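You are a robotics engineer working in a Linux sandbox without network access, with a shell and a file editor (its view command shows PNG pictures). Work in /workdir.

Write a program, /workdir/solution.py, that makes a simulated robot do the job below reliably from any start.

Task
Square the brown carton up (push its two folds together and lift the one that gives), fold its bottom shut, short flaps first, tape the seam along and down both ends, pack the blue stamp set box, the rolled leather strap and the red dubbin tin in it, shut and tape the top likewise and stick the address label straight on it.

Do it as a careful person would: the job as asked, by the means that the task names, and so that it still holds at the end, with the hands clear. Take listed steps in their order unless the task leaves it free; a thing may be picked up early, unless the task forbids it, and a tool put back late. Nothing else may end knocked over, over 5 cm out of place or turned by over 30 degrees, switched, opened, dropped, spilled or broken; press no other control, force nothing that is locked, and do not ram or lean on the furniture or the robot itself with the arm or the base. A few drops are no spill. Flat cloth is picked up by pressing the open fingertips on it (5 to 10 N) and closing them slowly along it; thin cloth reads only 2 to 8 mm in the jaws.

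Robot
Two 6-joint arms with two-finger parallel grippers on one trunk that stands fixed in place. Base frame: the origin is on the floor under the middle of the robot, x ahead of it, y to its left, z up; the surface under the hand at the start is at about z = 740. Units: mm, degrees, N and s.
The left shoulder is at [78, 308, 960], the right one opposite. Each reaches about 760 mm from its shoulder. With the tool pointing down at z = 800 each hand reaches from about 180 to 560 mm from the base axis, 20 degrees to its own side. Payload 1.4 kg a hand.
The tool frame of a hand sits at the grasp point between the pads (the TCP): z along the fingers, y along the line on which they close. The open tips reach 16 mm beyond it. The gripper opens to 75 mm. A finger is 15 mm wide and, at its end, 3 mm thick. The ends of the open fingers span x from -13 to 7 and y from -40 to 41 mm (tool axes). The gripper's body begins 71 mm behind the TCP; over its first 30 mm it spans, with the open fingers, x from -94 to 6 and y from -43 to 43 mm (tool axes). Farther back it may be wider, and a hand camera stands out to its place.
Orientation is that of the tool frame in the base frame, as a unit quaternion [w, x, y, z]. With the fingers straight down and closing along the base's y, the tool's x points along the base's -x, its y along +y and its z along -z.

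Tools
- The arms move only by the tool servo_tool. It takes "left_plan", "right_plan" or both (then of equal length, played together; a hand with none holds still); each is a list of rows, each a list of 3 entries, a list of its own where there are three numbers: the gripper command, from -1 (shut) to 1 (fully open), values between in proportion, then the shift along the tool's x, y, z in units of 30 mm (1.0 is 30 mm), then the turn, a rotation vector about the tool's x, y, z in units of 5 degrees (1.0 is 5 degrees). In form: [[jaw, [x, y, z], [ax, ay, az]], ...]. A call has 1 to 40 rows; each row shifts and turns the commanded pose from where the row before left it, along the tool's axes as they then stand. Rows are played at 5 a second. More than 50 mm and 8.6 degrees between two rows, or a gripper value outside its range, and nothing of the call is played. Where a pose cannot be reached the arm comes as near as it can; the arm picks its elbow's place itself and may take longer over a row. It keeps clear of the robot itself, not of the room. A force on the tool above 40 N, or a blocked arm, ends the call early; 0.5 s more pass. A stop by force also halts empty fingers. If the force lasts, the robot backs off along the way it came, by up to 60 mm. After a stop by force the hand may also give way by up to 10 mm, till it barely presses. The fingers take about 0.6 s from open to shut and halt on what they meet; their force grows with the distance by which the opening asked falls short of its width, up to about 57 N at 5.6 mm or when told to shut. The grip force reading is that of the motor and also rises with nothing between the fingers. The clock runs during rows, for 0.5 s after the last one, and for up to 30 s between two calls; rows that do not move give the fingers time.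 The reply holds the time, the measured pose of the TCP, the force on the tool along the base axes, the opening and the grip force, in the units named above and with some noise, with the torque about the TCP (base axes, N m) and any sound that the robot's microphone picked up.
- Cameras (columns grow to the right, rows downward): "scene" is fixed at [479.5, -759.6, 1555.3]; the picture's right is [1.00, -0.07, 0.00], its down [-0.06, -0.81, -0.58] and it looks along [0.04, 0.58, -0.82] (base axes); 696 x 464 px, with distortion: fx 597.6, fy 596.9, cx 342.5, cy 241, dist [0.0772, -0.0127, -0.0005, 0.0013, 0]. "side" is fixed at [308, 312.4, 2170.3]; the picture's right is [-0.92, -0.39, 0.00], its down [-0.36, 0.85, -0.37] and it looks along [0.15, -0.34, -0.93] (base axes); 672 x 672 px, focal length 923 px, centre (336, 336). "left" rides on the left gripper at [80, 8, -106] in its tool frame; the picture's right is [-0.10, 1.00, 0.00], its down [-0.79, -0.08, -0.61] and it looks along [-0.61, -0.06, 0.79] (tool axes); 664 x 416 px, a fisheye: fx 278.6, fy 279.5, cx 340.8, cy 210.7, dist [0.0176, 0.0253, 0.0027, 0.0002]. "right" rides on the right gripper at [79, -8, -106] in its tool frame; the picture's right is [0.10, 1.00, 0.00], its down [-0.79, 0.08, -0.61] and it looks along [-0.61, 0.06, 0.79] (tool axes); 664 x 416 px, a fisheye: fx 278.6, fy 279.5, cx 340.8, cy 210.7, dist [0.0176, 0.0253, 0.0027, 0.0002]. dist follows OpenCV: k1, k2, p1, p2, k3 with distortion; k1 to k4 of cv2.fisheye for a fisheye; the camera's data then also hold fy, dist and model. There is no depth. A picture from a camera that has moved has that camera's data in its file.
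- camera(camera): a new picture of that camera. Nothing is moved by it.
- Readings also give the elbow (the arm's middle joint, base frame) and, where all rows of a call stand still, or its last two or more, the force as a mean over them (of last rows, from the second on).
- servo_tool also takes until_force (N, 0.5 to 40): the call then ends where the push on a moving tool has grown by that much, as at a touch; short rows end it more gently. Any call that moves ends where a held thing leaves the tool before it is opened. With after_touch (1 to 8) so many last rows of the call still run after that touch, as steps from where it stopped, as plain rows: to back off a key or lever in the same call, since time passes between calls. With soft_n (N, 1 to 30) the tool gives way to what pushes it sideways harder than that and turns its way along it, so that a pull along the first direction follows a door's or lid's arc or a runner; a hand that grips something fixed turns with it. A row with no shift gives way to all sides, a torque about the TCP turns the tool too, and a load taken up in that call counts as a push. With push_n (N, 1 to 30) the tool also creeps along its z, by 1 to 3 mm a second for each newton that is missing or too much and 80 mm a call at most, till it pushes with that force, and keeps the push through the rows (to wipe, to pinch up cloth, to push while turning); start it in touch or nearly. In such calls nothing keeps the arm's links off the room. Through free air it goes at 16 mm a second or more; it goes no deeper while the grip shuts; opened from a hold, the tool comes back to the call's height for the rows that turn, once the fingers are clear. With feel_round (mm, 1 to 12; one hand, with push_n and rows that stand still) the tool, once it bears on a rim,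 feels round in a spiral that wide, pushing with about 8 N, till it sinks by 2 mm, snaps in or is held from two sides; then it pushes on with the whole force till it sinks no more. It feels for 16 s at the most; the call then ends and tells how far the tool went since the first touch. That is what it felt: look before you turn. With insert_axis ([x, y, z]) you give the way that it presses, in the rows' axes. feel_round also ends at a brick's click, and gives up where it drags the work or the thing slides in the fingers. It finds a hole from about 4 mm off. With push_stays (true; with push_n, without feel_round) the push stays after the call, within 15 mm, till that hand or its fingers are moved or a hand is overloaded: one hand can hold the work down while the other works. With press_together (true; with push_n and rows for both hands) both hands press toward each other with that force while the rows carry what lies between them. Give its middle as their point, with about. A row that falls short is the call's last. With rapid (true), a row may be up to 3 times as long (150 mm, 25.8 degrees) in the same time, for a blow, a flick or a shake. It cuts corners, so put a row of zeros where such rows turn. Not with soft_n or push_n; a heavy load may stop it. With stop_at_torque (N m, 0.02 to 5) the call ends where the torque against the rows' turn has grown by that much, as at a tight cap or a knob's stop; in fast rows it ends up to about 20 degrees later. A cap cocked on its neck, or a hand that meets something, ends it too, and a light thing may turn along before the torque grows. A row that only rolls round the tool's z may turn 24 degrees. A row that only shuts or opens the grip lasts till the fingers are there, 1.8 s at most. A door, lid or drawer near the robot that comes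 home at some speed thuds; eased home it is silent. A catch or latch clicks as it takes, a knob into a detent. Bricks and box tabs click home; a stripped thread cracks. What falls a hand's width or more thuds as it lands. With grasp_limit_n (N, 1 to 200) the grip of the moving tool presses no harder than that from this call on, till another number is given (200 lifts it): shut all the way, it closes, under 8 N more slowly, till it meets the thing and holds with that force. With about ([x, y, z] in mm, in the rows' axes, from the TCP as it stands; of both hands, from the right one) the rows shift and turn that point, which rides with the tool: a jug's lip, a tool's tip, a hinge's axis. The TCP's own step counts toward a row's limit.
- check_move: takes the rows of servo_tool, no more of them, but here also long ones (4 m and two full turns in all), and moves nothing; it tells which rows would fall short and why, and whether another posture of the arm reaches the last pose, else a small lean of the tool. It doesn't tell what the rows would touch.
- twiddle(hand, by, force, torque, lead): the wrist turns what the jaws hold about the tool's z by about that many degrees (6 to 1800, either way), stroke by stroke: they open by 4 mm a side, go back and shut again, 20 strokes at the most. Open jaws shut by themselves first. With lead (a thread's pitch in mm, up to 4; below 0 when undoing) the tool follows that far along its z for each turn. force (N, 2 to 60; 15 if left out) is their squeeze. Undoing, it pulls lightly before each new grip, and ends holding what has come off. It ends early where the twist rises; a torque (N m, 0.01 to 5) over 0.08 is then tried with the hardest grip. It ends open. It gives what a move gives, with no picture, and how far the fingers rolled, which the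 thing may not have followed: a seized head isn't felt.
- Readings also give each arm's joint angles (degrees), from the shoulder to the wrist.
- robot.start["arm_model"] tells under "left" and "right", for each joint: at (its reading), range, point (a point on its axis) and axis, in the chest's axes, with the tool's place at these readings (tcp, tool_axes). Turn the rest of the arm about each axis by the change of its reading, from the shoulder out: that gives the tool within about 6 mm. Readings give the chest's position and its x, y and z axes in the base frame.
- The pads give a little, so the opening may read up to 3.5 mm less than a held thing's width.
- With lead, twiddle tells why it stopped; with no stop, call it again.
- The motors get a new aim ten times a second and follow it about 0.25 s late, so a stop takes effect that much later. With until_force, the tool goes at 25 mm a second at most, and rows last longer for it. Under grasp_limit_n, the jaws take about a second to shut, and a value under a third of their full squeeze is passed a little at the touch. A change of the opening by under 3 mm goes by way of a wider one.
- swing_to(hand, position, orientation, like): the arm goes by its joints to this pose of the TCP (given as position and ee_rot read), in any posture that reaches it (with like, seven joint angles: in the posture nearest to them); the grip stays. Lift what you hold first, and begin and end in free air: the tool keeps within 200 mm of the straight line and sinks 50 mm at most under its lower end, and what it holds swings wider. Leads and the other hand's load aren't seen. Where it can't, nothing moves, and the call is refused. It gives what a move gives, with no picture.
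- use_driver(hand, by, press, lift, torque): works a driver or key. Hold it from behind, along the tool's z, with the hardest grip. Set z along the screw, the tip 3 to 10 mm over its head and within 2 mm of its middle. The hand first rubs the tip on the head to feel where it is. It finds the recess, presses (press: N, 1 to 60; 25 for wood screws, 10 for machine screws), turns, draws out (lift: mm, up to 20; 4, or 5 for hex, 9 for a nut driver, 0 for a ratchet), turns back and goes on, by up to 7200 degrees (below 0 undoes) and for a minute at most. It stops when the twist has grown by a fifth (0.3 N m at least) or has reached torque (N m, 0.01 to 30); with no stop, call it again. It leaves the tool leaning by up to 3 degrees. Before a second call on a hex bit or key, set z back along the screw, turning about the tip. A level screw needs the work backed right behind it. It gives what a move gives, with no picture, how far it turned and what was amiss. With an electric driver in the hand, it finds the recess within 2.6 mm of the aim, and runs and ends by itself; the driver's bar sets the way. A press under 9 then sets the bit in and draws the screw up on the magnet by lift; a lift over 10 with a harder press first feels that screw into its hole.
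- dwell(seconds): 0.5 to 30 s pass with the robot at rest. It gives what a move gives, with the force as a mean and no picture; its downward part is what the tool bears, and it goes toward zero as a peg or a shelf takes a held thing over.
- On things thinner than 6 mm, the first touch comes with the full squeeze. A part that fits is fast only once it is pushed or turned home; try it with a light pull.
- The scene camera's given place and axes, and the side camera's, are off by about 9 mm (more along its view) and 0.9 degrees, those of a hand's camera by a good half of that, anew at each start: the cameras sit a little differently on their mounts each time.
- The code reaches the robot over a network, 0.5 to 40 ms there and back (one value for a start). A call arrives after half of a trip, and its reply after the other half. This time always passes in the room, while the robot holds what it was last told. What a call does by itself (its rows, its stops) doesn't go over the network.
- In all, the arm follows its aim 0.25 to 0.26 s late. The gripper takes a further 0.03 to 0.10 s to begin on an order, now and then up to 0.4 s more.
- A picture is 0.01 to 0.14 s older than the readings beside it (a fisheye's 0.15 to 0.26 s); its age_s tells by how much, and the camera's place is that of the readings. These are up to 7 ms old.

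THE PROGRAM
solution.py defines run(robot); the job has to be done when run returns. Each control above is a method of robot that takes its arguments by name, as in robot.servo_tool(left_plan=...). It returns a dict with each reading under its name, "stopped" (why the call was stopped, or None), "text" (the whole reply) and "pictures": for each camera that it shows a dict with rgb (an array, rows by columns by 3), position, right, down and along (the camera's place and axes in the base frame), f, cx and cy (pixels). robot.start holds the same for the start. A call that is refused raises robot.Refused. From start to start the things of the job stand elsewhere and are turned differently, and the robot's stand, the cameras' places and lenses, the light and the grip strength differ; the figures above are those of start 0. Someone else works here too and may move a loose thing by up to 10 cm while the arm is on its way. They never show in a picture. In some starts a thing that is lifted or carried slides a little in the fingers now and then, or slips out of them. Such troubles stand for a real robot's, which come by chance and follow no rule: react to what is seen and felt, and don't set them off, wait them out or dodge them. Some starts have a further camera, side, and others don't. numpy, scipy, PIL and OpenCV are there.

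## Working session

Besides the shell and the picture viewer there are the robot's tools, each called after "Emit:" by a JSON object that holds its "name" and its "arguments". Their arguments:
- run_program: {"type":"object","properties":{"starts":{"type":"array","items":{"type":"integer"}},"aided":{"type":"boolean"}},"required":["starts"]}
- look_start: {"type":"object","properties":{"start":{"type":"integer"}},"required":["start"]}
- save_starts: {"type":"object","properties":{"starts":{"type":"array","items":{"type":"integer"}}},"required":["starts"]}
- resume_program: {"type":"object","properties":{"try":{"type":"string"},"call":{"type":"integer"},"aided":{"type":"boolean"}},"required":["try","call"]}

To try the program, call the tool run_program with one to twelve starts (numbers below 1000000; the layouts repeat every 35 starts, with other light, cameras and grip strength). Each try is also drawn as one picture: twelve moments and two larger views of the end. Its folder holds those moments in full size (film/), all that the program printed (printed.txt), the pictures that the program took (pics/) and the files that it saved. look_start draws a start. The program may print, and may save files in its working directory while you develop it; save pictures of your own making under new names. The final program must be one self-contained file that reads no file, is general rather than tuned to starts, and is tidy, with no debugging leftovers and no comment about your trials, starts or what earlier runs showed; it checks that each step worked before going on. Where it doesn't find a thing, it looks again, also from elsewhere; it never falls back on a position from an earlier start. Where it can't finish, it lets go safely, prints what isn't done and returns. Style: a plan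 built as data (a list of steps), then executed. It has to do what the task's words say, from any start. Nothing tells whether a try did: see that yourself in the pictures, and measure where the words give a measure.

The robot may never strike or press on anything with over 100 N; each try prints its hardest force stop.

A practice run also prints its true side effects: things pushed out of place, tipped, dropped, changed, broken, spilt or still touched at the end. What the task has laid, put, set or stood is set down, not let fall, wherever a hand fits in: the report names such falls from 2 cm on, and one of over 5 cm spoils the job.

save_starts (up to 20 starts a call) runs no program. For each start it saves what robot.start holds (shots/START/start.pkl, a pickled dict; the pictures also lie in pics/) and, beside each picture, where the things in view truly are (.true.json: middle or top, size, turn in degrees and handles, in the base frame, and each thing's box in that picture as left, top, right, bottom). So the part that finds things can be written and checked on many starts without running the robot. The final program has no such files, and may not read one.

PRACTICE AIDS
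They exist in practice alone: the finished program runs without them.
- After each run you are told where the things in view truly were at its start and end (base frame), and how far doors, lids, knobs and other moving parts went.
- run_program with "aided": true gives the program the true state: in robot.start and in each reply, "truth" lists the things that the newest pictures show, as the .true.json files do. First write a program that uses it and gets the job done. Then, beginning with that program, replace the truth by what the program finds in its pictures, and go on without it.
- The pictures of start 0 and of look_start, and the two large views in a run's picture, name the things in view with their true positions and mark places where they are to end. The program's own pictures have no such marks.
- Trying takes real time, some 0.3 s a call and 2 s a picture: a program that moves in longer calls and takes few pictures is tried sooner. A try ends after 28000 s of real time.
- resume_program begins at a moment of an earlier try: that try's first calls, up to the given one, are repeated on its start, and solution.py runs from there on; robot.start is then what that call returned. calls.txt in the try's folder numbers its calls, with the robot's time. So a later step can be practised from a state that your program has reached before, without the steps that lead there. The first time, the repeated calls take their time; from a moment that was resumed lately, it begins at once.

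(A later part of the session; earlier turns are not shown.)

```bash
cd /workdir && wc -l src/*.py && cat src/a_geo.py src/b_cam.py
```

```text
  218 src/a_geo.py
   47 src/b_cam.py
   13 src/build.py
  251 src/c_rig.py
  115 src/d_cal.py
   54 src/dry.py
    1 src/dry_extra.py
  222 src/e_see.py
  288 src/f_job.py
  167 src/g_job.py
   19 src/h_plan.py
   20 src/lib.py
   15 src/mont.py
   22 src/o1.py
   17 src/o2.py
   12 src/o3.py
   16 src/o4.py
   15 src/o5.py
   22 src/opt.py
   20 src/show.py
   13 src/t1.py
   26 src/t_cal.py
   30 src/t_col.py
   15 src/t_col2.py
    9 src/t_hand.py
   17 src/t_lay.py
   24 src/t_orth.py
   24 src/t_see.py
    5 src/x_hand.py
   15 src/x_sq.py
   74 src/z_dev.py
 1806 total
"""Squares up a flat carton, shuts and tapes its bottom, packs it, shuts and tapes its top and labels it.

Units are mm, degrees and N. Poses are 4 x 4 matrices in the base frame; the helpers take whole arrays of them.
"""
import cv2
import numpy as np
from scipy.sparse.csgraph import shortest_path
from scipy.spatial.transform import Rotation

# ---------------------------------------------------------------------------------------------------- geometry

X, Y, Z = np.eye(3)
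TABLE = 740.0


class Failed(Exception):
    """A step did not go as it should."""


def require(condition, complaint):
    if not condition:
        raise Failed(complaint)


def sin(deg):
    return np.sin(np.radians(deg))


def cos(deg):
    return np.cos(np.radians(deg))


def wrap(deg, period=360):
    return (deg + period / 2) % period - period / 2


def heading(v):
    return np.degrees(np.arctan2(v[..., 1], v[..., 0]))


def norm(v):
    return np.sqrt((v * v).sum(-1))


def unit(v):
    return v / (norm(v)[..., None] + 1e-12)


def vec(*parts):
    return np.stack(np.broadcast_arrays(*parts), -1).astype(float)


def every(*choices):
    """All combinations of the choices, as one flat array for each."""
    return [a.ravel() for a in np.meshgrid(*choices, indexing='ij')]


def pose(p=(0, 0, 0), R=np.eye(3)):
    T = np.zeros(np.broadcast_shapes(np.shape(p)[:-1], np.shape(R)[:-2]) + (4, 4))
    T[..., :3, :3], T[..., :3, 3], T[..., 3, 3] = R, p, 1
    return T


def shift(x=0, y=0, z=0):
    return pose(vec(x, y, z))


def turn(axis, deg):
    k, deg = np.cross(np.eye(3), axis), np.asarray(deg)[..., None, None]
    return pose(R=np.eye(3) + sin(deg) * k + (1 - cos(deg)) * (k @ k))


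def spot(x, y, z, yaw=0):
    return shift(x, y, z) @ turn(Z, yaw)


def origin(T):
    return T[..., :3, 3]


def yaw_of(T):
    return heading(T[..., :3, 0])


def inv(T):
    return np.linalg.inv(T)


def apply(T, p):
    """One point, or rows of points, carried by one pose or by many."""
    p = np.asarray(p, float)
    if p.ndim == 1:
        return T[..., :3, :3] @ p + origin(T)
    return p @ np.swapaxes(T[..., :3, :3], -1, -2) + origin(T)[..., None, :]


def nudge(T, x):
    """T shifted by x[:3] and turned about its own origin by the rotation vector x[3:]."""
    return pose(origin(T) + x[..., :3], Rotation.from_rotvec(np.radians(x[..., 3:])).as_matrix() @ T[:3, :3])


def change(A, B):
    """The nudge that takes A to B."""
    return np.r_[origin(B) - origin(A), np.degrees(Rotation.from_matrix(B[:3, :3] @ A[:3, :3].T).as_rotvec())]


def aim(yaw=0, pitch=0, roll=0):
    """Tool axes that point down, tipped by pitch toward the heading yaw, and rolled."""
    return turn(Z, yaw) @ turn(Y, 180 - np.asarray(pitch)) @ turn(Z, roll)


def carry(T, balls):
    """Balls (x, y, z, radius) carried by poses."""
    p = apply(T, balls[:, :3])
    return np.concatenate([p, np.broadcast_to(balls[:, 3:], p.shape[:-1] + (1,))], -1)


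def block(T, low, high):
    """A cuboid as the pose of its middle and its half sizes."""
    low, high = np.array(low, float), np.array(high, float)
    return T @ pose((low + high) / 2), (high - low) / 2


def off_blocks(balls, blocks):
    gap = np.inf
    for T, half in blocks:
        out = np.abs(apply(inv(T), balls[..., :3])) - half
        gap = np.minimum(gap, norm(np.maximum(out, 0)) + np.minimum(out.max(-1), 0))
    return gap - balls[..., 3]


def off_balls(a, b):
    return (norm(a[..., :, None, :3] - b[..., None, :, :3]) - b[..., None, :, 3]).min(-1) - a[..., 3]


# -------------------------------------------------------------------------------------------------- arm model

FINGERTIP = np.array([-2.0, 0, 16])
BY_TIP = pose(-FINGERTIP)
FURNITURE = {'table': [block(np.eye(4), (150, -1000, 500), (1200, 1000, TABLE))],
             'shelf': [block(np.eye(4), (-300, -400, 800), (160, 400, 853))],
             'board': [block(np.eye(4), (690, -500, TABLE), (1000, -40, 1100))]}
FINGER_BALLS = np.array([(x, side * y, z, r, side) for x, y, z, r in (
    (-2, 0, 10, 6), (-9, 1, -8, 10), (-8, 5, -32, 13), (-35, 5, -32, 13), (-9, 11, -60, 15), (-45, 11, -60, 15), (-83, 11, -60, 15))
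    for side in (1, -1)], float)
PALM_BALLS = np.array([(x, y, -82, 18) for x in (-14, -44, -74) for y in (26, -26)]
                      + [(-44, 0, -125, 32), (80, 0, -115, 27), (30, 0, -105, 10)], float)


class Chain:
    """Kinematics of one arm, with joint angles counted from the posture in which the hand points straight ahead."""

    def __init__(self, model, chest):
        joints, neutral = [0, 1, 3, 4, 5, 6], np.array([0, 0, 90, 0, 90, 0])
        T, points, axes = chest, [], []
        for j, angle in zip(joints, neutral):
            point, axis = np.array(model['point'][j], float), unit(np.array(model['axis'][j], float))
            points.append(apply(T, point))
            axes.append(T[:3, :3] @ axis)
            T = T @ pose(point) @ turn(axis, angle - model['at'][j]) @ pose(-point)
        p = np.array(points)
        sense = np.sign((np.array(axes) * [Z, Y, Y, Y, Z, X]).sum(1))
        self.limits = np.sort((np.array(model['range'])[joints].T - neutral) * sense, 0)
        self.base = np.r_[p[0, :2], p[1, 2]]
        self.offset, self.link = p[1, 0] - p[0, 0], p[4, 0] - p[3, 0]
        self.upper, self.fore = norm(p[2] - p[1]), norm(p[3] - p[2])
        self.crank = 90 - heading((p[3] - p[2])[::2])
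        self.wrist = apply(turn(Y, -90), [p[4, 0], p[5, 1], p[5, 2]] - apply(T, model['tcp']))

    def frames(self, q):
        """The tool's pose, and a point on each joint's axis with that axis."""
        column = pose(self.base) @ turn(Z, q[..., 0])
        shoulder = column @ shift(self.offset) @ turn(Y, q[..., 1])
        elbow = shoulder @ shift(z=self.upper) @ turn(Y, q[..., 2] + self.crank)
        knuckle = elbow @ shift(z=self.fore) @ turn(Y, q[..., 3] - self.crank)
        wrist = knuckle @ shift(self.link) @ turn(Z, q[..., 4])
        links = np.stack([column, shoulder, elbow, knuckle, wrist, wrist], -3)
        axes = np.einsum('...jab,jb->...ja', links[..., :3, :3], np.array([Z, Y, Y, Y, Z, X]))
        return wrist @ turn(X, q[..., 5]) @ turn(Y, 90) @ pose(-self.wrist), origin(links), axes

    def tool(self, q):
        return self.frames(q)[0]

    def joints(self, T):
        """Joint angles for tool poses; a pose beyond reach gives an elbow angle beyond its limit."""
        w = apply(T, self.wrist) - self.base
        azimuth = heading(w)
        R = turn(Z, -azimuth) @ T
        pitch = -heading(R[..., :3:2, 2])
        arm = vec(w[..., 2] + self.link * sin(pitch), norm(w[..., :2]) - self.link * cos(pitch) - self.offset)
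        a, b = self.upper, self.fore
        bend = np.degrees(np.arccos(np.clip((norm(arm) ** 2 - a * a - b * b) / (2 * a * b), -1, 1)))
        lift = heading(arm) - heading(vec(a + b * cos(bend), b * sin(bend)))
        return vec(azimuth, lift, bend - self.crank, wrap(pitch - lift - bend + self.crank),
                   np.degrees(np.arcsin(np.clip(R[..., 1, 2], -1, 1))), heading(R[..., 1, 1::-1]))

    def slack(self, q):
        """Degrees left to the nearest joint limit or to a nearly stretched elbow."""
        return np.minimum(np.minimum(q - self.limits[0], self.limits[1] - q).min(-1), q[..., 2] + self.crank - 12)

    def torques(self, q, loads=()):
        """Joint torques (N m) of the arm's own weight, and of forces at points of the tool."""
        T, at, axes = self.frames(q)

        def moment(place, force, last=6):
            return np.cross(axes, place[..., None, :] - at) @ force / 1000 * (np.arange(6) < last)
        own = (moment(at[..., 1:3, :].mean(-2), -14 * Z, 2) + moment(at[..., 2:4, :].mean(-2), -10 * Z, 3)
               + moment(at[..., 4, :], -5 * Z, 4) + moment(apply(T, (-44, 0, -110)), -9 * Z))
        return own, sum((moment(apply(T, point), force) for force, point in loads), 0 * own)

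    def balls(self, q, width, held):
        """Balls that cover the fingers (first), what they hold, the hand and the forearm."""
        T, at, _ = self.frames(q)
        fingers = FINGER_BALLS[:, :4] + np.outer(FINGER_BALLS[:, 4], [0, width / 2, 0, 0])
        t = np.linspace(0, 1, 6)[:, None]
        arm = np.concatenate([at[..., 2:3, :] * (1 - t) + at[..., 3:4, :] * t, at[..., 4:5, :]], -2)
        radii = np.broadcast_to(np.array([40, 32, 30, 30, 32, 40, 42.0])[:, None], arm.shape[:-1] + (1,))
        return np.concatenate([carry(T, np.r_[fingers, held, PALM_BALLS]), np.concatenate([arm, radii], -1)], -2)
from a_geo import *
# ---------------------------------------------------------------------------------------------------- cameras


def blur(image, sigma):
    return cv2.GaussianBlur(image, (0, 0), sigma)


class View:
    """One picture with its lens, its place as given and its place T as calibrated."""

    def __init__(self, name, data):
        self.name = name
        self.rgb = np.ascontiguousarray(data['rgb'])
        u, _, vt = np.linalg.svd(np.column_stack([data['right'], data['down'], data['along']]))
        self.given = self.T = pose(data['position'], u @ vt)
        self.focal = vec(data['f'], data.get('fy', data['f']))
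        self.centre = vec(data['cx'], data['cy'])
        self.fisheye = data.get('model') == 'fisheye'
        self.dist = np.array(data.get('dist', np.zeros(5)), float)
        self.posture = None
        self.arms = np.zeros((0, 4))

    def project(self, points):
        """The pixels of points, and whether they are in the picture."""
        p = (np.asarray(points, float) - origin(self.T)) @ self.T[:3, :3]
        if self.fisheye:
            angle = np.arctan2(norm(p[..., :2]), p[..., 2])
            xy = unit(p[..., :2]) * (angle * np.polyval(np.r_[self.dist[3::-1], 1], angle ** 2))[..., None]
            seen = angle < 1.1
        else:
            x, y = np.moveaxis(p[..., :2] / np.maximum(p[..., 2:], 1), -1, 0)
            rr, (k1, k2, p1, p2, k3) = x * x + y * y, self.dist
            s = 1 + rr * (k1 + rr * (k2 + rr * k3)) + 2 * (p1 * y + p2 * x)
            xy, seen = vec(x * s + p2 * rr, y * s + p1 * rr), rr < 1
        uv = xy * self.focal + self.centre
        return uv, seen & ((uv > 1) & (uv < np.array(self.rgb.shape[1::-1]) - 2)).all(-1)

    def rays(self, uv):
        K = np.r_[np.c_[np.diag(self.focal), self.centre], [Z]]
        undistort = cv2.fisheye.undistortPoints if self.fisheye else cv2.undistortPoints
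        xy = undistort(np.array(uv, float).reshape(-1, 1, 2), K, self.dist)[:, 0]
        return unit(vec(*xy.T, 1)) @ self.T[:3, :3].T

    def sample(self, image, points):
        uv, seen = self.project(points)
        return cv2.remap(image, uv.astype(np.float32), None, cv2.INTER_LINEAR), seen
```

```bash
cd /workdir && cat src/c_rig.py
```

```text
from b_cam import *
# ----------------------------------------------------------------------------------------------------- motion

STIFFNESS = np.radians([300, 350, 280, 12, 12, 12])  # N m a degree
FRICTION = np.array([0.05, 0.27, 0.15, 0.68, 0.58, 1.0])  # degrees by which a moving joint trails
NOTHING = np.zeros((0, 4))
NO_FORCE = (np.zeros(3), FINGERTIP)
# An arm's flaws: nudge of its camera's mount (6), nudge of its base (6), joint offsets (6), degrees of give a N m (4).
USUAL_FLAWS = np.r_[np.zeros(18), 0.05, 0.0, 0.36, 0.75]
FLAW_SPREAD = np.r_[[5] * 3, [.5] * 3, [4] * 3, [.6] * 3, [1.0] * 3, [2.5] * 3, .1, .1, .3, .3]


class Arm:
    """One arm: where it is read, where it truly is, and what it was last told."""

    def __init__(self, name, reply):
        self.name = name
        self.chain = Chain(reply['arm_model'][name], pose(reply['chest position'], np.array(reply['chest axes']).T))
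        self.flaws = USUAL_FLAWS
        self.opening, self.held, self.weight = 75.0, NOTHING, NO_FORCE
        self.read(reply)
        self.restart()

    def read(self, reply):
        w, x, y, z = reply[self.name + '_ee_rot']
        self.reading = pose(reply[self.name + '_position'], Rotation.from_quat([x, y, z, w]).as_matrix())
        self.q = self.chain.joints(self.reading)
        self.width = reply[self.name + '_width']

    def restart(self):
        """Goes on from the reading, as the robot does after a stop."""
        self.command, self.push = self.reading, NO_FORCE
        self.trim, self.drag = np.zeros(6), np.zeros(6)
        self.goal = self.here

    def loads(self, push=None):
        force, point = push or self.push
        return [self.weight, (-force, point)]

    def stance(self, flaws):
        return nudge(pose(self.chain.base), flaws[6:12]) @ pose(-self.chain.base)

    def unread(self, q, loads, flaws):
        """The part of the joint angles that the motors do not read."""
        return flaws[12:18] + sum(self.chain.torques(q, loads)) * np.r_[0, flaws[18:], 0]

    def true_tool(self, q, loads, flaws):
        return self.stance(flaws) @ self.chain.tool(q + self.unread(q, loads, flaws))

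    def true_camera(self, view, flaws):
        mount = inv(self.chain.tool(view.posture[0])) @ view.given
        return self.true_tool(*view.posture, flaws) @ mount @ nudge(np.eye(4), flaws[:6])

    @property
    def here(self):
        return self.true_tool(self.q, self.loads(), self.flaws)

    def joints(self, T, push=None):
        """The joint readings at which the tool is truly at T."""
        true = self.chain.joints(inv(self.stance(self.flaws)) @ T)
        return true - self.unread(true - self.flaws[12:18], self.loads(push), self.flaws)

    def balls(self, q=None, opening=None):
        q = self.q if q is None else q
        true = q + self.unread(q, self.loads(), self.flaws)
        balls = self.chain.balls(true, self.width if opening is None else opening, self.held)
        balls[..., :3] = apply(self.stance(self.flaws), balls[..., :3])
        return balls

    def rows(self, path, push, opening):
        """Rows that lead the tool along true poses, ahead of the joints' friction and their give under load."""
        q = self.joints(np.array([self.goal, *path]), push)
        share = np.minimum(np.arange(len(q)) / min(len(path), 5), 1)[:, None]
        old, new = (self.chain.torques(q, self.loads(p))[1] for p in (self.push, push))
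        give = (old * (1 - share) + new * share) / STIFFNESS
        jaw, rows = np.linspace(self.opening, opening, len(q)) / 37.5 - 1, []
        for k in range(1, len(q)):
            self.drag = np.clip(self.drag + (q[k] - q[k - 1]) / 0.5, -1, 1)
            self.trim = self.trim * np.exp(-norm(q[k] - q[k - 1]) / 30)
            angles = np.clip(q[k] - give[k] + self.drag * FRICTION + self.trim, *(self.chain.limits + [[.7], [-.7]]))
            target = self.chain.tool(angles)
            step = change(np.eye(4), inv(self.command) @ target)
            parts = int(max(norm(step[:3]) / 49, norm(step[3:]) / 8.5)) + 1
            start = self.command
            for T in nudge(start, np.outer(np.arange(1, parts + 1) / parts, change(start, target))):
                step, self.command = change(np.eye(4), inv(self.command) @ T), T
                rows.append([jaw[k], list(step[:3] / 30), list(step[3:] / 5)])
        self.goal, self.push, self.opening = path[-1], push, opening
        return rows


class Rig:
    """Both arms and the cameras. Poses are true ones, and travel keeps clear of the blocks in room."""

    def __init__(self, robot):
        self.robot = robot
        self.left, self.right = self.arms = [Arm(name, robot.start) for name in ('left', 'right')]
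        self.fixed = {name: np.zeros(6) for name in ('scene', 'side') if name in robot.start['pictures']}
        self.room = dict(FURNITURE)
        self.heard = ''
        self.random = np.random.default_rng(0)

    def other(self, arm):
        return self.right if arm is self.left else self.left

    def take(self, reply):
        for arm in self.arms:
            arm.read(reply)
        self.heard += f" {reply.get('heard') or ''}"
        return reply

    def wait(self, seconds):
        self.take(self.robot.dwell(seconds=seconds))

    def play(self, paths, pushes=None, openings=None, **options):
        """Leads arms along their paths together, a pose a row. A push is a force, or a force and a point of the tool."""
        pushes = {arm: (pushes or {}).get(arm, arm.push) for arm in paths}
        pushes = {arm: p if isinstance(p, tuple) else (p, FINGERTIP) for arm, p in pushes.items()}
        for arm, path in paths.items():
            require(arm.chain.slack(arm.joints(np.array(path))).min() > -1.5, f'the {arm.name} hand cannot reach')
        openings = {arm: (openings or {}).get(arm, arm.opening) for arm in paths}
        plans = {arm.name + '_plan': arm.rows(path, pushes[arm], openings[arm]) for arm, path in paths.items()}
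        count = max(map(len, plans.values()))
        for rows in plans.values():
            rows += [[rows[-1][0], [0, 0, 0], [0, 0, 0]]] * (count - len(rows))
        for first in range(0, count, 40):
            reply = self.take(self.robot.servo_tool(**{k: rows[first:first + 40] for k, rows in plans.items()}, **options))
            trouble = reply['stopped'] or next((key for key in reply if 'out of reach' in key), None)
            if trouble:
                for arm in paths:
                    arm.restart()
                raise Failed(f'the move was stopped: {trouble}')

    def move(self, goals, pushes=None, step=12, rows=1, settle=0, **options):
        """Moves arms in straight lines through their poses, by step mm a row."""
        goals = {**{arm: arm.goal for arm in pushes or {}}, **goals}
        goals = {arm: np.reshape(T, (-1, 4, 4)) for arm, T in goals.items()}
        paths = {arm: [arm.goal] for arm in goals}
        legs = max(map(len, goals.values()))
        for leg in range(legs):
            ways = {arm: change(paths[arm][-1], T[min(leg, len(T) - 1)]) for arm, T in goals.items()}
            count = max(max(norm(w[:3]) / step, norm(w[3:]) / min(step / 2, 6.5)) for w in ways.values())
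            count = int(np.ceil(max(count, rows, 3 / legs if pushes else 1)))
            for arm, way in ways.items():
                paths[arm] += list(nudge(paths[arm][-1], np.outer(np.arange(1, count + 1) / count, way)))
        self.play({arm: path[1:] for arm, path in paths.items()}, pushes, **options)
        self.settle(goals, settle)

    def settle(self, arms, tries=2):
        """Trims the commands until the hands, in free air, are where they were sent."""
        for _ in range(tries):
            off = [arm for arm in arms if norm(change(arm.here, arm.goal) * [1, 1, 1, 1.5, 1.5, 1.5]) > 1.8]
            for arm in off:
                error = arm.joints(arm.goal) - arm.q
                arm.trim = arm.trim + error
            if off:
                self.play({arm: [arm.goal] for arm in off})

    def jaws(self, openings, force=200):
        for arm, opening in openings.items():
            arm.opening = opening
        self.move({arm: arm.goal for arm in openings}, rows=4 if force == 200 else 7, grasp_limit_n=force)

    def clearance(self, arm, q, opening=None, touching=0, ignore=(), also=(), other=None):
        """The least gap of the arm to the room and the other arm; its first balls may be touching things."""
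        balls = arm.balls(q, opening)
        blocks = [b for name, group in self.room.items() if name not in ignore for b in group] + list(also)
        other = self.other(arm).balls() if other is None else other
        gap = off_blocks(balls[..., touching:, :], blocks).min(-1)
        return np.minimum(gap, off_balls(balls, other).min(-1) - 12) if other.size else gap

    def rate(self, arm, paths, **context):
        """How comfortably the arm does each of some paths: under zero, it cannot."""
        q = arm.joints(paths)
        slack = arm.chain.slack(q).min(-1)
        ease = np.minimum(1.5 * (slack - 2), 25)
        fit = slack > 0
        if fit.any():
            ease[fit] = np.minimum(ease[fit], self.clearance(arm, q[fit], **context).min(-1))
        return np.where(fit, ease, ease - 100)

    def choose(self, arm, paths, cost=0, **context):
        """The number of the path that suits the arm best."""
        ease = self.rate(arm, paths, **context)
        require(ease.max() > 0, f'the {arm.name} hand has no room to work')
        return np.argmax(np.where(ease > 0, ease - cost, -np.inf))

    def route(self, arm, goal, opening):
        """A way by the joints to the goal that keeps clear of everything, found on a random roadmap."""
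        ends = arm.joints(np.array([arm.goal, goal]))
        require(arm.chain.slack(ends[1]) > 0, f'the {arm.name} hand cannot reach')
        weights = np.array([7, 7, 6, 4, 3, 1.5])
        end_gaps = np.minimum(self.clearance(arm, ends, opening), 22) - 3

        def free(q):
            wanted = (end_gaps + 0.1 * norm((q[:, None] - ends) * weights)).min(1)
            return self.clearance(arm, q, opening) > np.minimum(wanted, 20)

        def line(a, b, step):
            return np.linspace(a, b, int(norm((b - a) * weights) / step) + 2)
        nodes, shut = ends, []
        for spread in (0, 12, 20, 30, 45):
            new = ends[0] + self.random.random((5 * spread, 1)) * (ends[1] - ends[0])
            new = new + self.random.normal(0, spread, new.shape) * [.6, .8, 1, 1.4, 1, 1]
            if spread:
                nodes = np.r_[nodes, new[(arm.chain.slack(new) > 3) & free(new)]]
            lengths = (norm((nodes[:, None] - nodes) * weights) + 30) ** (1.15 if spread else 1)
            for _ in range(150):
                for i, j in shut:
                    lengths[i, j] = lengths[j, i] = np.inf
                before = shortest_path(lengths, indices=0, return_predecessors=True)[1]
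                if before[1] < 0:
                    break
                stops = [1]
                while stops[0]:
                    stops.insert(0, before[stops[0]])
                legs = list(zip(stops, stops[1:]))
                bad = [(i, j) for i, j in legs if not free(line(nodes[i], nodes[j], 18)).all()]
                if not bad:
                    return np.concatenate([line(nodes[i], nodes[j], 4)[1:] for i, j in legs])
                shut += bad
        raise Failed(f'the {arm.name} hand finds no free way')

    def travel(self, arm, goal, opening=None, step=45, settle=0):
        """Takes a hand through free air to a pose, setting its opening on the way."""
        way = arm.true_tool(self.route(arm, goal, max(arm.width, opening or 0)), arm.loads(), arm.flaws)
        path = [arm.goal]
        for T in way[:-1]:
            d = change(path[-1], T)
            if max(norm(d[:3]) / (step - 5), norm(d[3:]) / 6) > 1:
                path.append(T)
        arm.opening = arm.opening if opening is None else opening
        self.play({arm: path[1:] + [goal]}, {arm: NO_FORCE})
        self.settle([arm], settle)

    def look(self, *arms, fixed=True):
        """Pictures from the cameras of these arms and from the fixed ones."""
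        if arms:
            self.wait(0.5)
        views = []
        for source in [*arms, *(self.fixed if fixed else ())]:
            name = getattr(source, 'name', source)
            view = View(name, self.robot.camera(camera=name)['pictures'][name])
            if source in arms:
                view.posture = source.q, source.loads()
                view.T = source.true_camera(view, source.flaws)
            else:
                view.T = nudge(view.given, self.fixed[name])
            view.arms = np.concatenate([arm.balls() for arm in self.arms])
            views.append(view)
        return views
```

```bash
cd /workdir && cat src/f_job.py
```

```text
from e_see import *
# ---------------------------------------------------------------------------------------------- looking about

# Stops of the left and right hand: x, y, z, yaw, pitch, roll.
SURVEY = [((330, 200, 960, 0, 0, 0), (330, -330, 960, 0, 0, 0)), ((380, 200, 900, 0, 0, 45), (400, -300, 900, 0, 0, -45)),
          ((380, 220, 900, 0, 0, -50), (400, -300, 900, 0, 0, 60)), ((420, 280, 920, 25, 25, 0), (420, -130, 930, 35, 10, 0)),
          ((470, 220, 930, 0, 25, 0), (470, -230, 1000, 60, 35, 0)), ((480, 150, 900, 0, 45, 60), (500, -300, 920, 30, 35, -70)),
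          ((400, 80, 930, -30, 10, 0), (480, -420, 920, -10, 25, 0)), ((480, -70, 950, -45, 35, 0), (330, -520, 950, -20, 0, 0)),
          ((450, -30, 920, -90, 30, 0), (380, -500, 920, -75, 30, 0)), ((440, -150, 990, -60, 45, 0), (440, -560, 940, -10, 22, 0)),
          ((480, -80, 960, -60, 40, -50), (400, -480, 880, 0, 0, 90))]
# Where a thing is sought when it is not where it was last seen: the middle and the reach of (x, y, yaw).
HAUNTS = {'flat carton': ((450, -130, 0), (200, 240, 35)), 'tape gun': ((480, -520, 10), (200, 260, 70)),
          'label': ((570, 110, -10), (200, 240, 55)), 'tray': ((400, 120, 0), (200, 240, 30)),
          'stamp set box': ((440, 20, 0), (230, 380, 90)), 'dubbin tin': ((420, 20, 0), (230, 380, 0)),
          'leather strap': ((420, 20, 0), (230, 380, 0))}
WORK = np.array([480.0, -225, 30])  # where both hands reach all round the carton
TURNING = np.array([465.0, -235, 8])
SIGHT = turn(Y, 16) @ shift(-80, 0, 106)  # the tool, from a line of sight that passes the fingers


class Job:
    """The rig, and what is known about the things on the table."""

    def __init__(self, robot):
        self.rig = Rig(robot)
        self.left, self.right = self.rig.arms
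        self.shapes, self.places, self.first_places = dict(SHAPES), {}, {}
        self.grasp = {}

    def note(self, name, place, shape=None):
        self.shapes[name] = shape or self.shapes[name]
        self.places[name] = np.array(place, float)
        self.rig.room[name] = self.shapes[name].blocks(self.places[name])

    def frame(self, name):
        return self.shapes[name].frame(self.places[name])

    def watch(self, arm, target, distance=260, slant=20, away_from=None):
        """Turns a hand's camera on a point, from near where the hand is or from well away from a place."""
        yaw, pitch, roll, share = every(np.arange(-120, 121, 15), slant + np.array([0, -12, 12, 24]), (0, -40, 40), (1, 0.85, 1.2))
        poses = pose(target) @ aim(yaw, pitch, roll) @ shift(z=-distance * share) @ SIGHT
        cost = norm(arm.joints(poses) - arm.q) / 12 + np.abs(pitch - slant) / 4 + np.abs(share - 1) * 20
        if away_from is not None:
            cost -= np.minimum(norm(origin(poses) - away_from), 200) / 8
        self.rig.travel(arm, poses[self.rig.choose(arm, poses[:, None], cost, opening=75)], None if arm.held.size else 75)

    def search(self, name, views, guess, reach, tries=400):
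        """Fits a thing in the views that show most of where it may be. Tells whether it is there."""
        shape, guess, reach = self.shapes[name], np.array(guess, float), np.array(reach, float)

        def best(points):
            return sorted(views, key=lambda v: -np.multiply(*v.sample(v.open, points[None])).mean())[:6]
        if tries > 400:
            area = patch(*(guess[:2] + np.outer(np.linspace(-1, 1, 5), reach[:2])).T, TABLE + 30)
            guess, reach = shape.fit(best(area), guess, reach, tries), np.minimum(reach, 15)
        views = best(shape.outline(guess)[:, 0])
        place = shape.fit(views, guess, reach)
        edges, colour = shape.evidence(place, views)
        found = edges > 0.42 and (colour > 0.45 or not shape.marks)
        if found:
            self.note(name, place)
        return found

    def find(self, name, arms, views=None, reach=None):
        """Looks for a thing where it was, then wherever it may be, then from elsewhere. Tells how far it has moved."""
        before = self.places.get(name)
        for attempt in range(4):
            views = views or [study(v) for v in self.rig.look(*arms)]
            middle, wide = HAUNTS.get(name) or (before, np.maximum(reach, [120, 120, 35, 0, 0, 0, 0, 0]))
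            near = np.minimum(wide, (20, 20, 8)) if reach is None else reach
            if before is not None and self.search(name, views, before, near) or self.search(name, views, middle, wide, 3000):
                moved = self.places[name] - (self.places[name] if before is None else before)
                return norm(moved[:3] * [1, 1, 2])
            target = (middle if before is None or attempt > 1 else before)[:2]
            for arm in arms if attempt < 3 else ():
                self.watch(arm, np.r_[target, TABLE + 40], 360, 30, origin(arm.goal))
            views = None
        raise Failed(f'the {name} is nowhere to be seen')

    def approach(self, name, arms, go):
        """Lets go() bring the hands up to a thing until the thing proves to be still in its place."""
        for _ in range(4):
            go()
            ready = [arm.goal for arm in arms]
            if self.find(name, arms) < 10 and all(arm.goal is T for arm, T in zip(arms, ready)):
                return
        raise Failed(f'the {name} keeps moving')

    def find_carton(self, shear=12, folds=6):
        for arm in self.rig.arms:
            self.watch(arm, origin(self.frame('carton')), 380, 45)
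        self.find('carton', self.rig.arms, reach=np.r_[25, 25, 10, shear, np.zeros(4) + folds])
        return self.places['carton']


def survey(job):
    rig, views = job.rig, []
    for number, stops in enumerate(SURVEY):
        ways = {arm: np.linspace(*arm.joints(np.array([arm.goal, shift(*stop[:3]) @ aim(*stop[3:])])), 6)[1:]
                for arm, stop in zip(rig.arms, stops)}
        rig.move({arm: arm.true_tool(q, arm.loads(), arm.flaws) for arm, q in ways.items()}, step=45)
        views += rig.look(*rig.arms, fixed=number in (0, 8))
    support = calibrate(rig, views)
    require(np.median(support) > 60, 'the cameras do not agree')
    views = [study(v) for v in views]
    for name in HAUNTS:
        job.find(name, [job.right if HAUNTS[name][0][1] < 0 else job.left], views)


# ----------------------------------------------------------------------------------- squaring and turning over

def clear_spot(job):
    """Where the carton can be opened and leant over without touching anything, as near the work place as can be."""
    x, y, yaw = job.places['flat carton']
    spots = vec(*every(np.clip(x, 430, 480) + np.array([0, -20]), y - np.arange(40, 171, 10), np.clip(yaw + np.arange(-20, 21, 10), 0, 20)))
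    leant = Carton(True, False).outline(np.c_[spots, np.tile([-45, 0, 0, 0, 0], (len(spots), 1))]).reshape(len(spots), -1, 3)
    others = [b for name in HAUNTS if name != 'flat carton' for b in job.rig.room[name]]
    gaps = off_blocks(np.pad(leant, ((0, 0), (0, 0), (0, 1))), others).min(-1)
    return spots[np.argmax(np.minimum(gaps, 35) * 10 - norm((spots - WORK) * [1, 1, 3]))]


def upper_fold(angle):
    """Where the right fold is, from the middle of the wall on the table, when the end walls have risen by the angle."""
    return shift(0, -(LONG - 2) - (2 * WIDE - 4) * cos(angle), 4 + (2 * WIDE - 4) * sin(angle))


def square_up(job):
    for height in (0, 2, -2, 4, 1):
        if 'carton' not in job.places:
            push_folds(job, height)
    require('carton' in job.places, 'neither fold gives')
    for attempt in range(3):
        if job.find_carton(shear=30, folds=3)[3] < 13:
            return
        lean_over(job)
    raise Failed('the carton does not stay square')


def push_folds(job, height):
    """Pushes the folds together with the edges of the shut fingertips, and lifts the right one if it gives."""
    rig, left, right = job.rig, job.left, job.right
    lean, pitch, roll = every((-8, 0, 8), (5, 15, 25, 35, 45), (0, -15, 15, -30, 30))
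    cost = (np.abs(lean) + pitch + np.abs(roll)) / 4
    angle, share, gap, lift = np.array([(2, 0, 9, 90), (2, 0, 9, 14), (2, 0, 8, 0), (2, 0, -3, 0), (9, 0, -3, 0), (25, 0, -3, 0),
                                        (42, 0, -3, 0), (60, 0, -3, 0), (70, 0, -3, 0), (80, .5, -3, 0), (90, 1, -3, 0)]).T

    def paths():
        start = job.places['flat carton']
        x, y, yaw = (start + np.outer(share, clear_spot(job) - start)).T
        edges = {left: (shift(0, LONG + gap, 5 + lift + 6 * (angle > 65)), -35 - lean, -3),
                 right: (shift(0, -gap, height + lift) @ upper_fold(angle), 22 + lean, 3)}
        ways = {arm: spot(x, y, TABLE, yaw) @ way @ (turn(X, tilt) @ aim(0, pitch, roll) @ shift(y=-edge) @ BY_TIP)[:, None]
                for arm, (way, tilt, edge) in edges.items()}
        return {arm: T[rig.choose(arm, T, cost, opening=0, touching=4, ignore=['flat carton'], other=NOTHING)] for arm, T in ways.items()}

    def go(part, push, hold, step):
        """Tells by how much the right hand is ahead of its way: it is held back unless the fold gives."""
        rig.move({arm: path[part] for arm, path in ways.items()}, {left: -0.7 * push * along - hold * Z, right: push * along}, step=step)
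        return (origin(right.here) - origin(right.goal)) @ along
    job.approach('flat carton', rig.arms, lambda: [rig.travel(arm, path[0], 0) for arm, path in paths().items()])
    ways, along = paths(), job.frame('flat carton')[:3, 1]
    rig.move({arm: path[1] for arm, path in ways.items()}, step=25, settle=1)
    rig.move({arm: path[2] for arm, path in ways.items()}, step=6, settle=3)
    leads = [go(*part) for part in ((3, 1, 2, 4), (3, 20, 9, 4), (4, 20, 9, 4), (4, 7, 6, 4), (slice(5, 7), 7, 6, 8))]
    if leads[1] > 25 or leads[-1] < leads[1] - 20:
        go(slice(5, 2, -1), 2, 4, 8)
        go(slice(2, None, -1), 0, 0, 15)
        return
    go(7, 4, 4, 8)
    go(slice(8, None), 3, 0, 10)
    job.note('carton', np.r_[clear_spot(job), np.zeros(5)], Carton(True, False))
    del rig.room['flat carton']
    rig.move({}, {right: 2.5 * along - 8 * Z})
    rig.move({left: [pose(30 * along + 25 * Z) @ left.goal, pose(170 * along + 100 * Z) @ left.goal]}, {left: 0 * Z}, step=30)
    lean_over(job)


def lean_over(job):
    """Bearing on the upper wall, bends the end walls well past upright, so that they spring back to square."""
    rig, right = job.rig, job.right
    x, y, yaw, shear = job.places['carton'][:4]
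    along, arc = turn(Z, yaw)[:3, 1], origin(spot(x, y, TABLE, yaw) @ upper_fold(np.linspace(90 - shear, 135, 6)))
    if not right.push[0].any():
        ways = pose(np.r_[[arc[0] + 40 * Z], arc] + 25 * along + 5 * Z) @ (aim(*every((0, 30, 60), (15, 25, 35))) @ BY_TIP)[:, None]
        path = ways[rig.choose(right, ways, ignore=['carton'], other=NOTHING)]
        rig.travel(right, path[0], 0, settle=1)
        rig.move({right: path[1]}, {right: -8 * Z}, step=6)
    path = pose(arc - arc[0]) @ right.goal
    rig.move({right: path[1:]}, {right: 2.5 * along - 8 * Z}, step=10)
    rig.wait(5)
    rig.move({right: path[-2::-1]}, {right: -3 * Z}, step=14)
    rig.move({right: pose(45 * Z - 25 * along) @ path[0]}, {right: 0 * Z})


def turn_over(job, destination):
    """Lifts the carton by its end walls and sets it down a quarter turn on, its near side up.

    The left hand's two fingertips turn it; one of the right hand's is the pivot.
    """
    rig, left, right = job.rig, job.left, job.right
    carton, place = job.shapes['carton'], job.places['carton']
    angle, lift, out, back, gap = np.array([
        (0, 0, 0, 0, 25), (0, 0, 0, 0, 10), (0, 0, 0, 0, 0), (0, 16, 0, 0, 0), (0, 18, .5, 0, 0), (0, 18, 1, 0, 0),
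        *((angle, 18, 1, 0, 0) for angle in range(15, 91, 15)), (90, 18, 1, .5, 0), (90, 16, 1, 1, 0), (90, 1, 1, 1, 0),
        (90, 1, 1, 1, 3), (90, 1, 1, 1, 25)]).T
    points = apply(inv(carton.frame(place)), carton.outline(place).reshape(-1, 3))
    x, y, yaw = (place[:3] + np.outer(out, TURNING - place[:3]) + np.outer(back, destination - TURNING)).T
    frames = spot(x, y, TABLE + lift - apply(turn(Y, angle), points)[..., 2].min(-1), yaw) @ turn(Y, angle)
    walls = frames @ inv(carton.frame(place)) @ carton.parts(place)[[1, 3], None] @ shift(2 + gap)
    spin, tilt = every(np.arange(0, 360, 10), (15, 25, 35))
    around, lean = (a[:, None] for a in every(np.arange(10, 71, 10), (32, 29, 26)))
    pivots = turn(Y, -around) @ turn(X, lean - 0.5 * (yaw - TURNING[2])) @ aim() @ shift(2, -40, -15)
    ways = {left: walls[0] @ (turn(X, spin) @ aim(180, 90 - tilt) @ BY_TIP)[:, None], right: pose(origin(walls[1])) @ turn(Z, yaw) @ pivots}
    costs, swept = {left: tilt / 4, right: -2 * lean[:, 0]}, [block(frames, points.min(0), points.max(0))]
    paths = {arm: T[rig.choose(arm, T, costs[arm], opening=75, touching=14, ignore=['carton'], also=swept, other=NOTHING)]
             for arm, T in ways.items()}
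    for arm in rig.arms:
        rig.travel(arm, paths[arm][0], 75)
    for first, last, force, step in ((1, 2, 0, 12), (2, 3, 0, 4), (2, 3, 12, 4), (3, 12, 12, 10), (12, 15, 12, 9), (15, 16, 0, 1), (16, 17, 0, 12)):
        inward = force * unit(origin(walls[1, last - 1]) - origin(walls[0, last - 1]))
        rig.move({arm: path[first:last] for arm, path in paths.items()}, {left: inward, right: -inward}, step=step, settle=first == 1)
    job.note('carton', np.r_[destination, place[3], 0, 0, 0, 0], Carton(not carton.lying, carton.shut or not carton.lying))
    job.find_carton()


# ------------------------------------------------------------------------------------------------ the tape gun

ROLLER = np.array([142.0, -51, 0])
GUN_BALLS = np.array([(x, -16, 0, 17) for x in range(-140, -30, 25)] + [(*p, 30) for p in circle(26, 0, 37, 11, 6)]
                     + [(105, -30, -10, 18), (140, -48, 14, 14), (140, -48, -14, 14)], float)
CARRYING_GRASPS = shift(-64, -16.5, 0) @ aim(0, np.array([0, 10, 20, 30, 40]))
TAPING_GRASPS = shift(-42, -16.5, 0) @ aim(0, np.array([15]), 180)
GUN_STAND = spot(385, -585, 769, 42) @ shift(42, 16.5)


def take_gun(job, grasps):
    rig, arm = job.rig, job.right

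    def way_in():
        paths = shift(z=np.array([75, 30, 0])) @ job.frame('tape gun') @ grasps[:, None]
        return paths[rig.choose(arm, paths, np.arange(len(grasps)) * 6, opening=60, touching=14, ignore=['tape gun'])]
    job.approach('tape gun', [arm], lambda: rig.travel(arm, way_in()[0], 60))
    job.first_places.setdefault('tape gun', job.places['tape gun'])
    path = way_in()
    rig.move({arm: path[1:]}, step=20, settle=2)
    rig.jaws({arm: 0})
    require(15 < arm.width < 28, 'the tape gun is not in the hand')
    hold_gun(job, inv(job.frame('tape gun')) @ path[-1])
    del rig.room['tape gun']
    rig.move({arm: shift(z=45) @ arm.goal}, step=10)


def hold_gun(job, grasp):
    job.grasp[job.right] = grasp
    job.right.held, job.right.weight = carry(inv(grasp), GUN_BALLS), (-4.2 * Z, apply(inv(grasp), (15, 0, 0)))


def check_gun(job):
    """Sees how the gun now sits in the jaws."""
    arm = job.right
    views = [study(v) for v in job.rig.look(arm, fixed=False)]
    require(arm.width > 15, 'the tape gun has slipped out')
    shape = Held(SHAPES['tape gun'], arm.here, job.grasp[arm])
    place = shape.fit(views, np.zeros(3), (15, 6, 10))
    if shape.evidence(place, views)[0] > 0.42:
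        hold_gun(job, inv(shape.frame(place)) @ arm.here)


def lay_gun(job, T):
    rig, arm = job.rig, job.right
    check_gun(job)
    down = T @ job.grasp[arm]
    rig.travel(arm, shift(z=45) @ down, step=30, settle=1)
    rig.move({arm: shift(z=1) @ down}, step=8)
    arm.held, arm.weight = NOTHING, NO_FORCE
    rig.jaws({arm: 60})
    job.note('tape gun', np.r_[origin(T)[:2], yaw_of(T)])
    rig.move({arm: shift(z=70) @ down}, step=20)


def park_gun(job):
    take_gun(job, CARRYING_GRASPS)
    lay_gun(job, GUN_STAND)


def return_gun(job):
    take_gun(job, CARRYING_GRASPS)
    lay_gun(job, SHAPES['tape gun'].frame(job.first_places['tape gun']))
```

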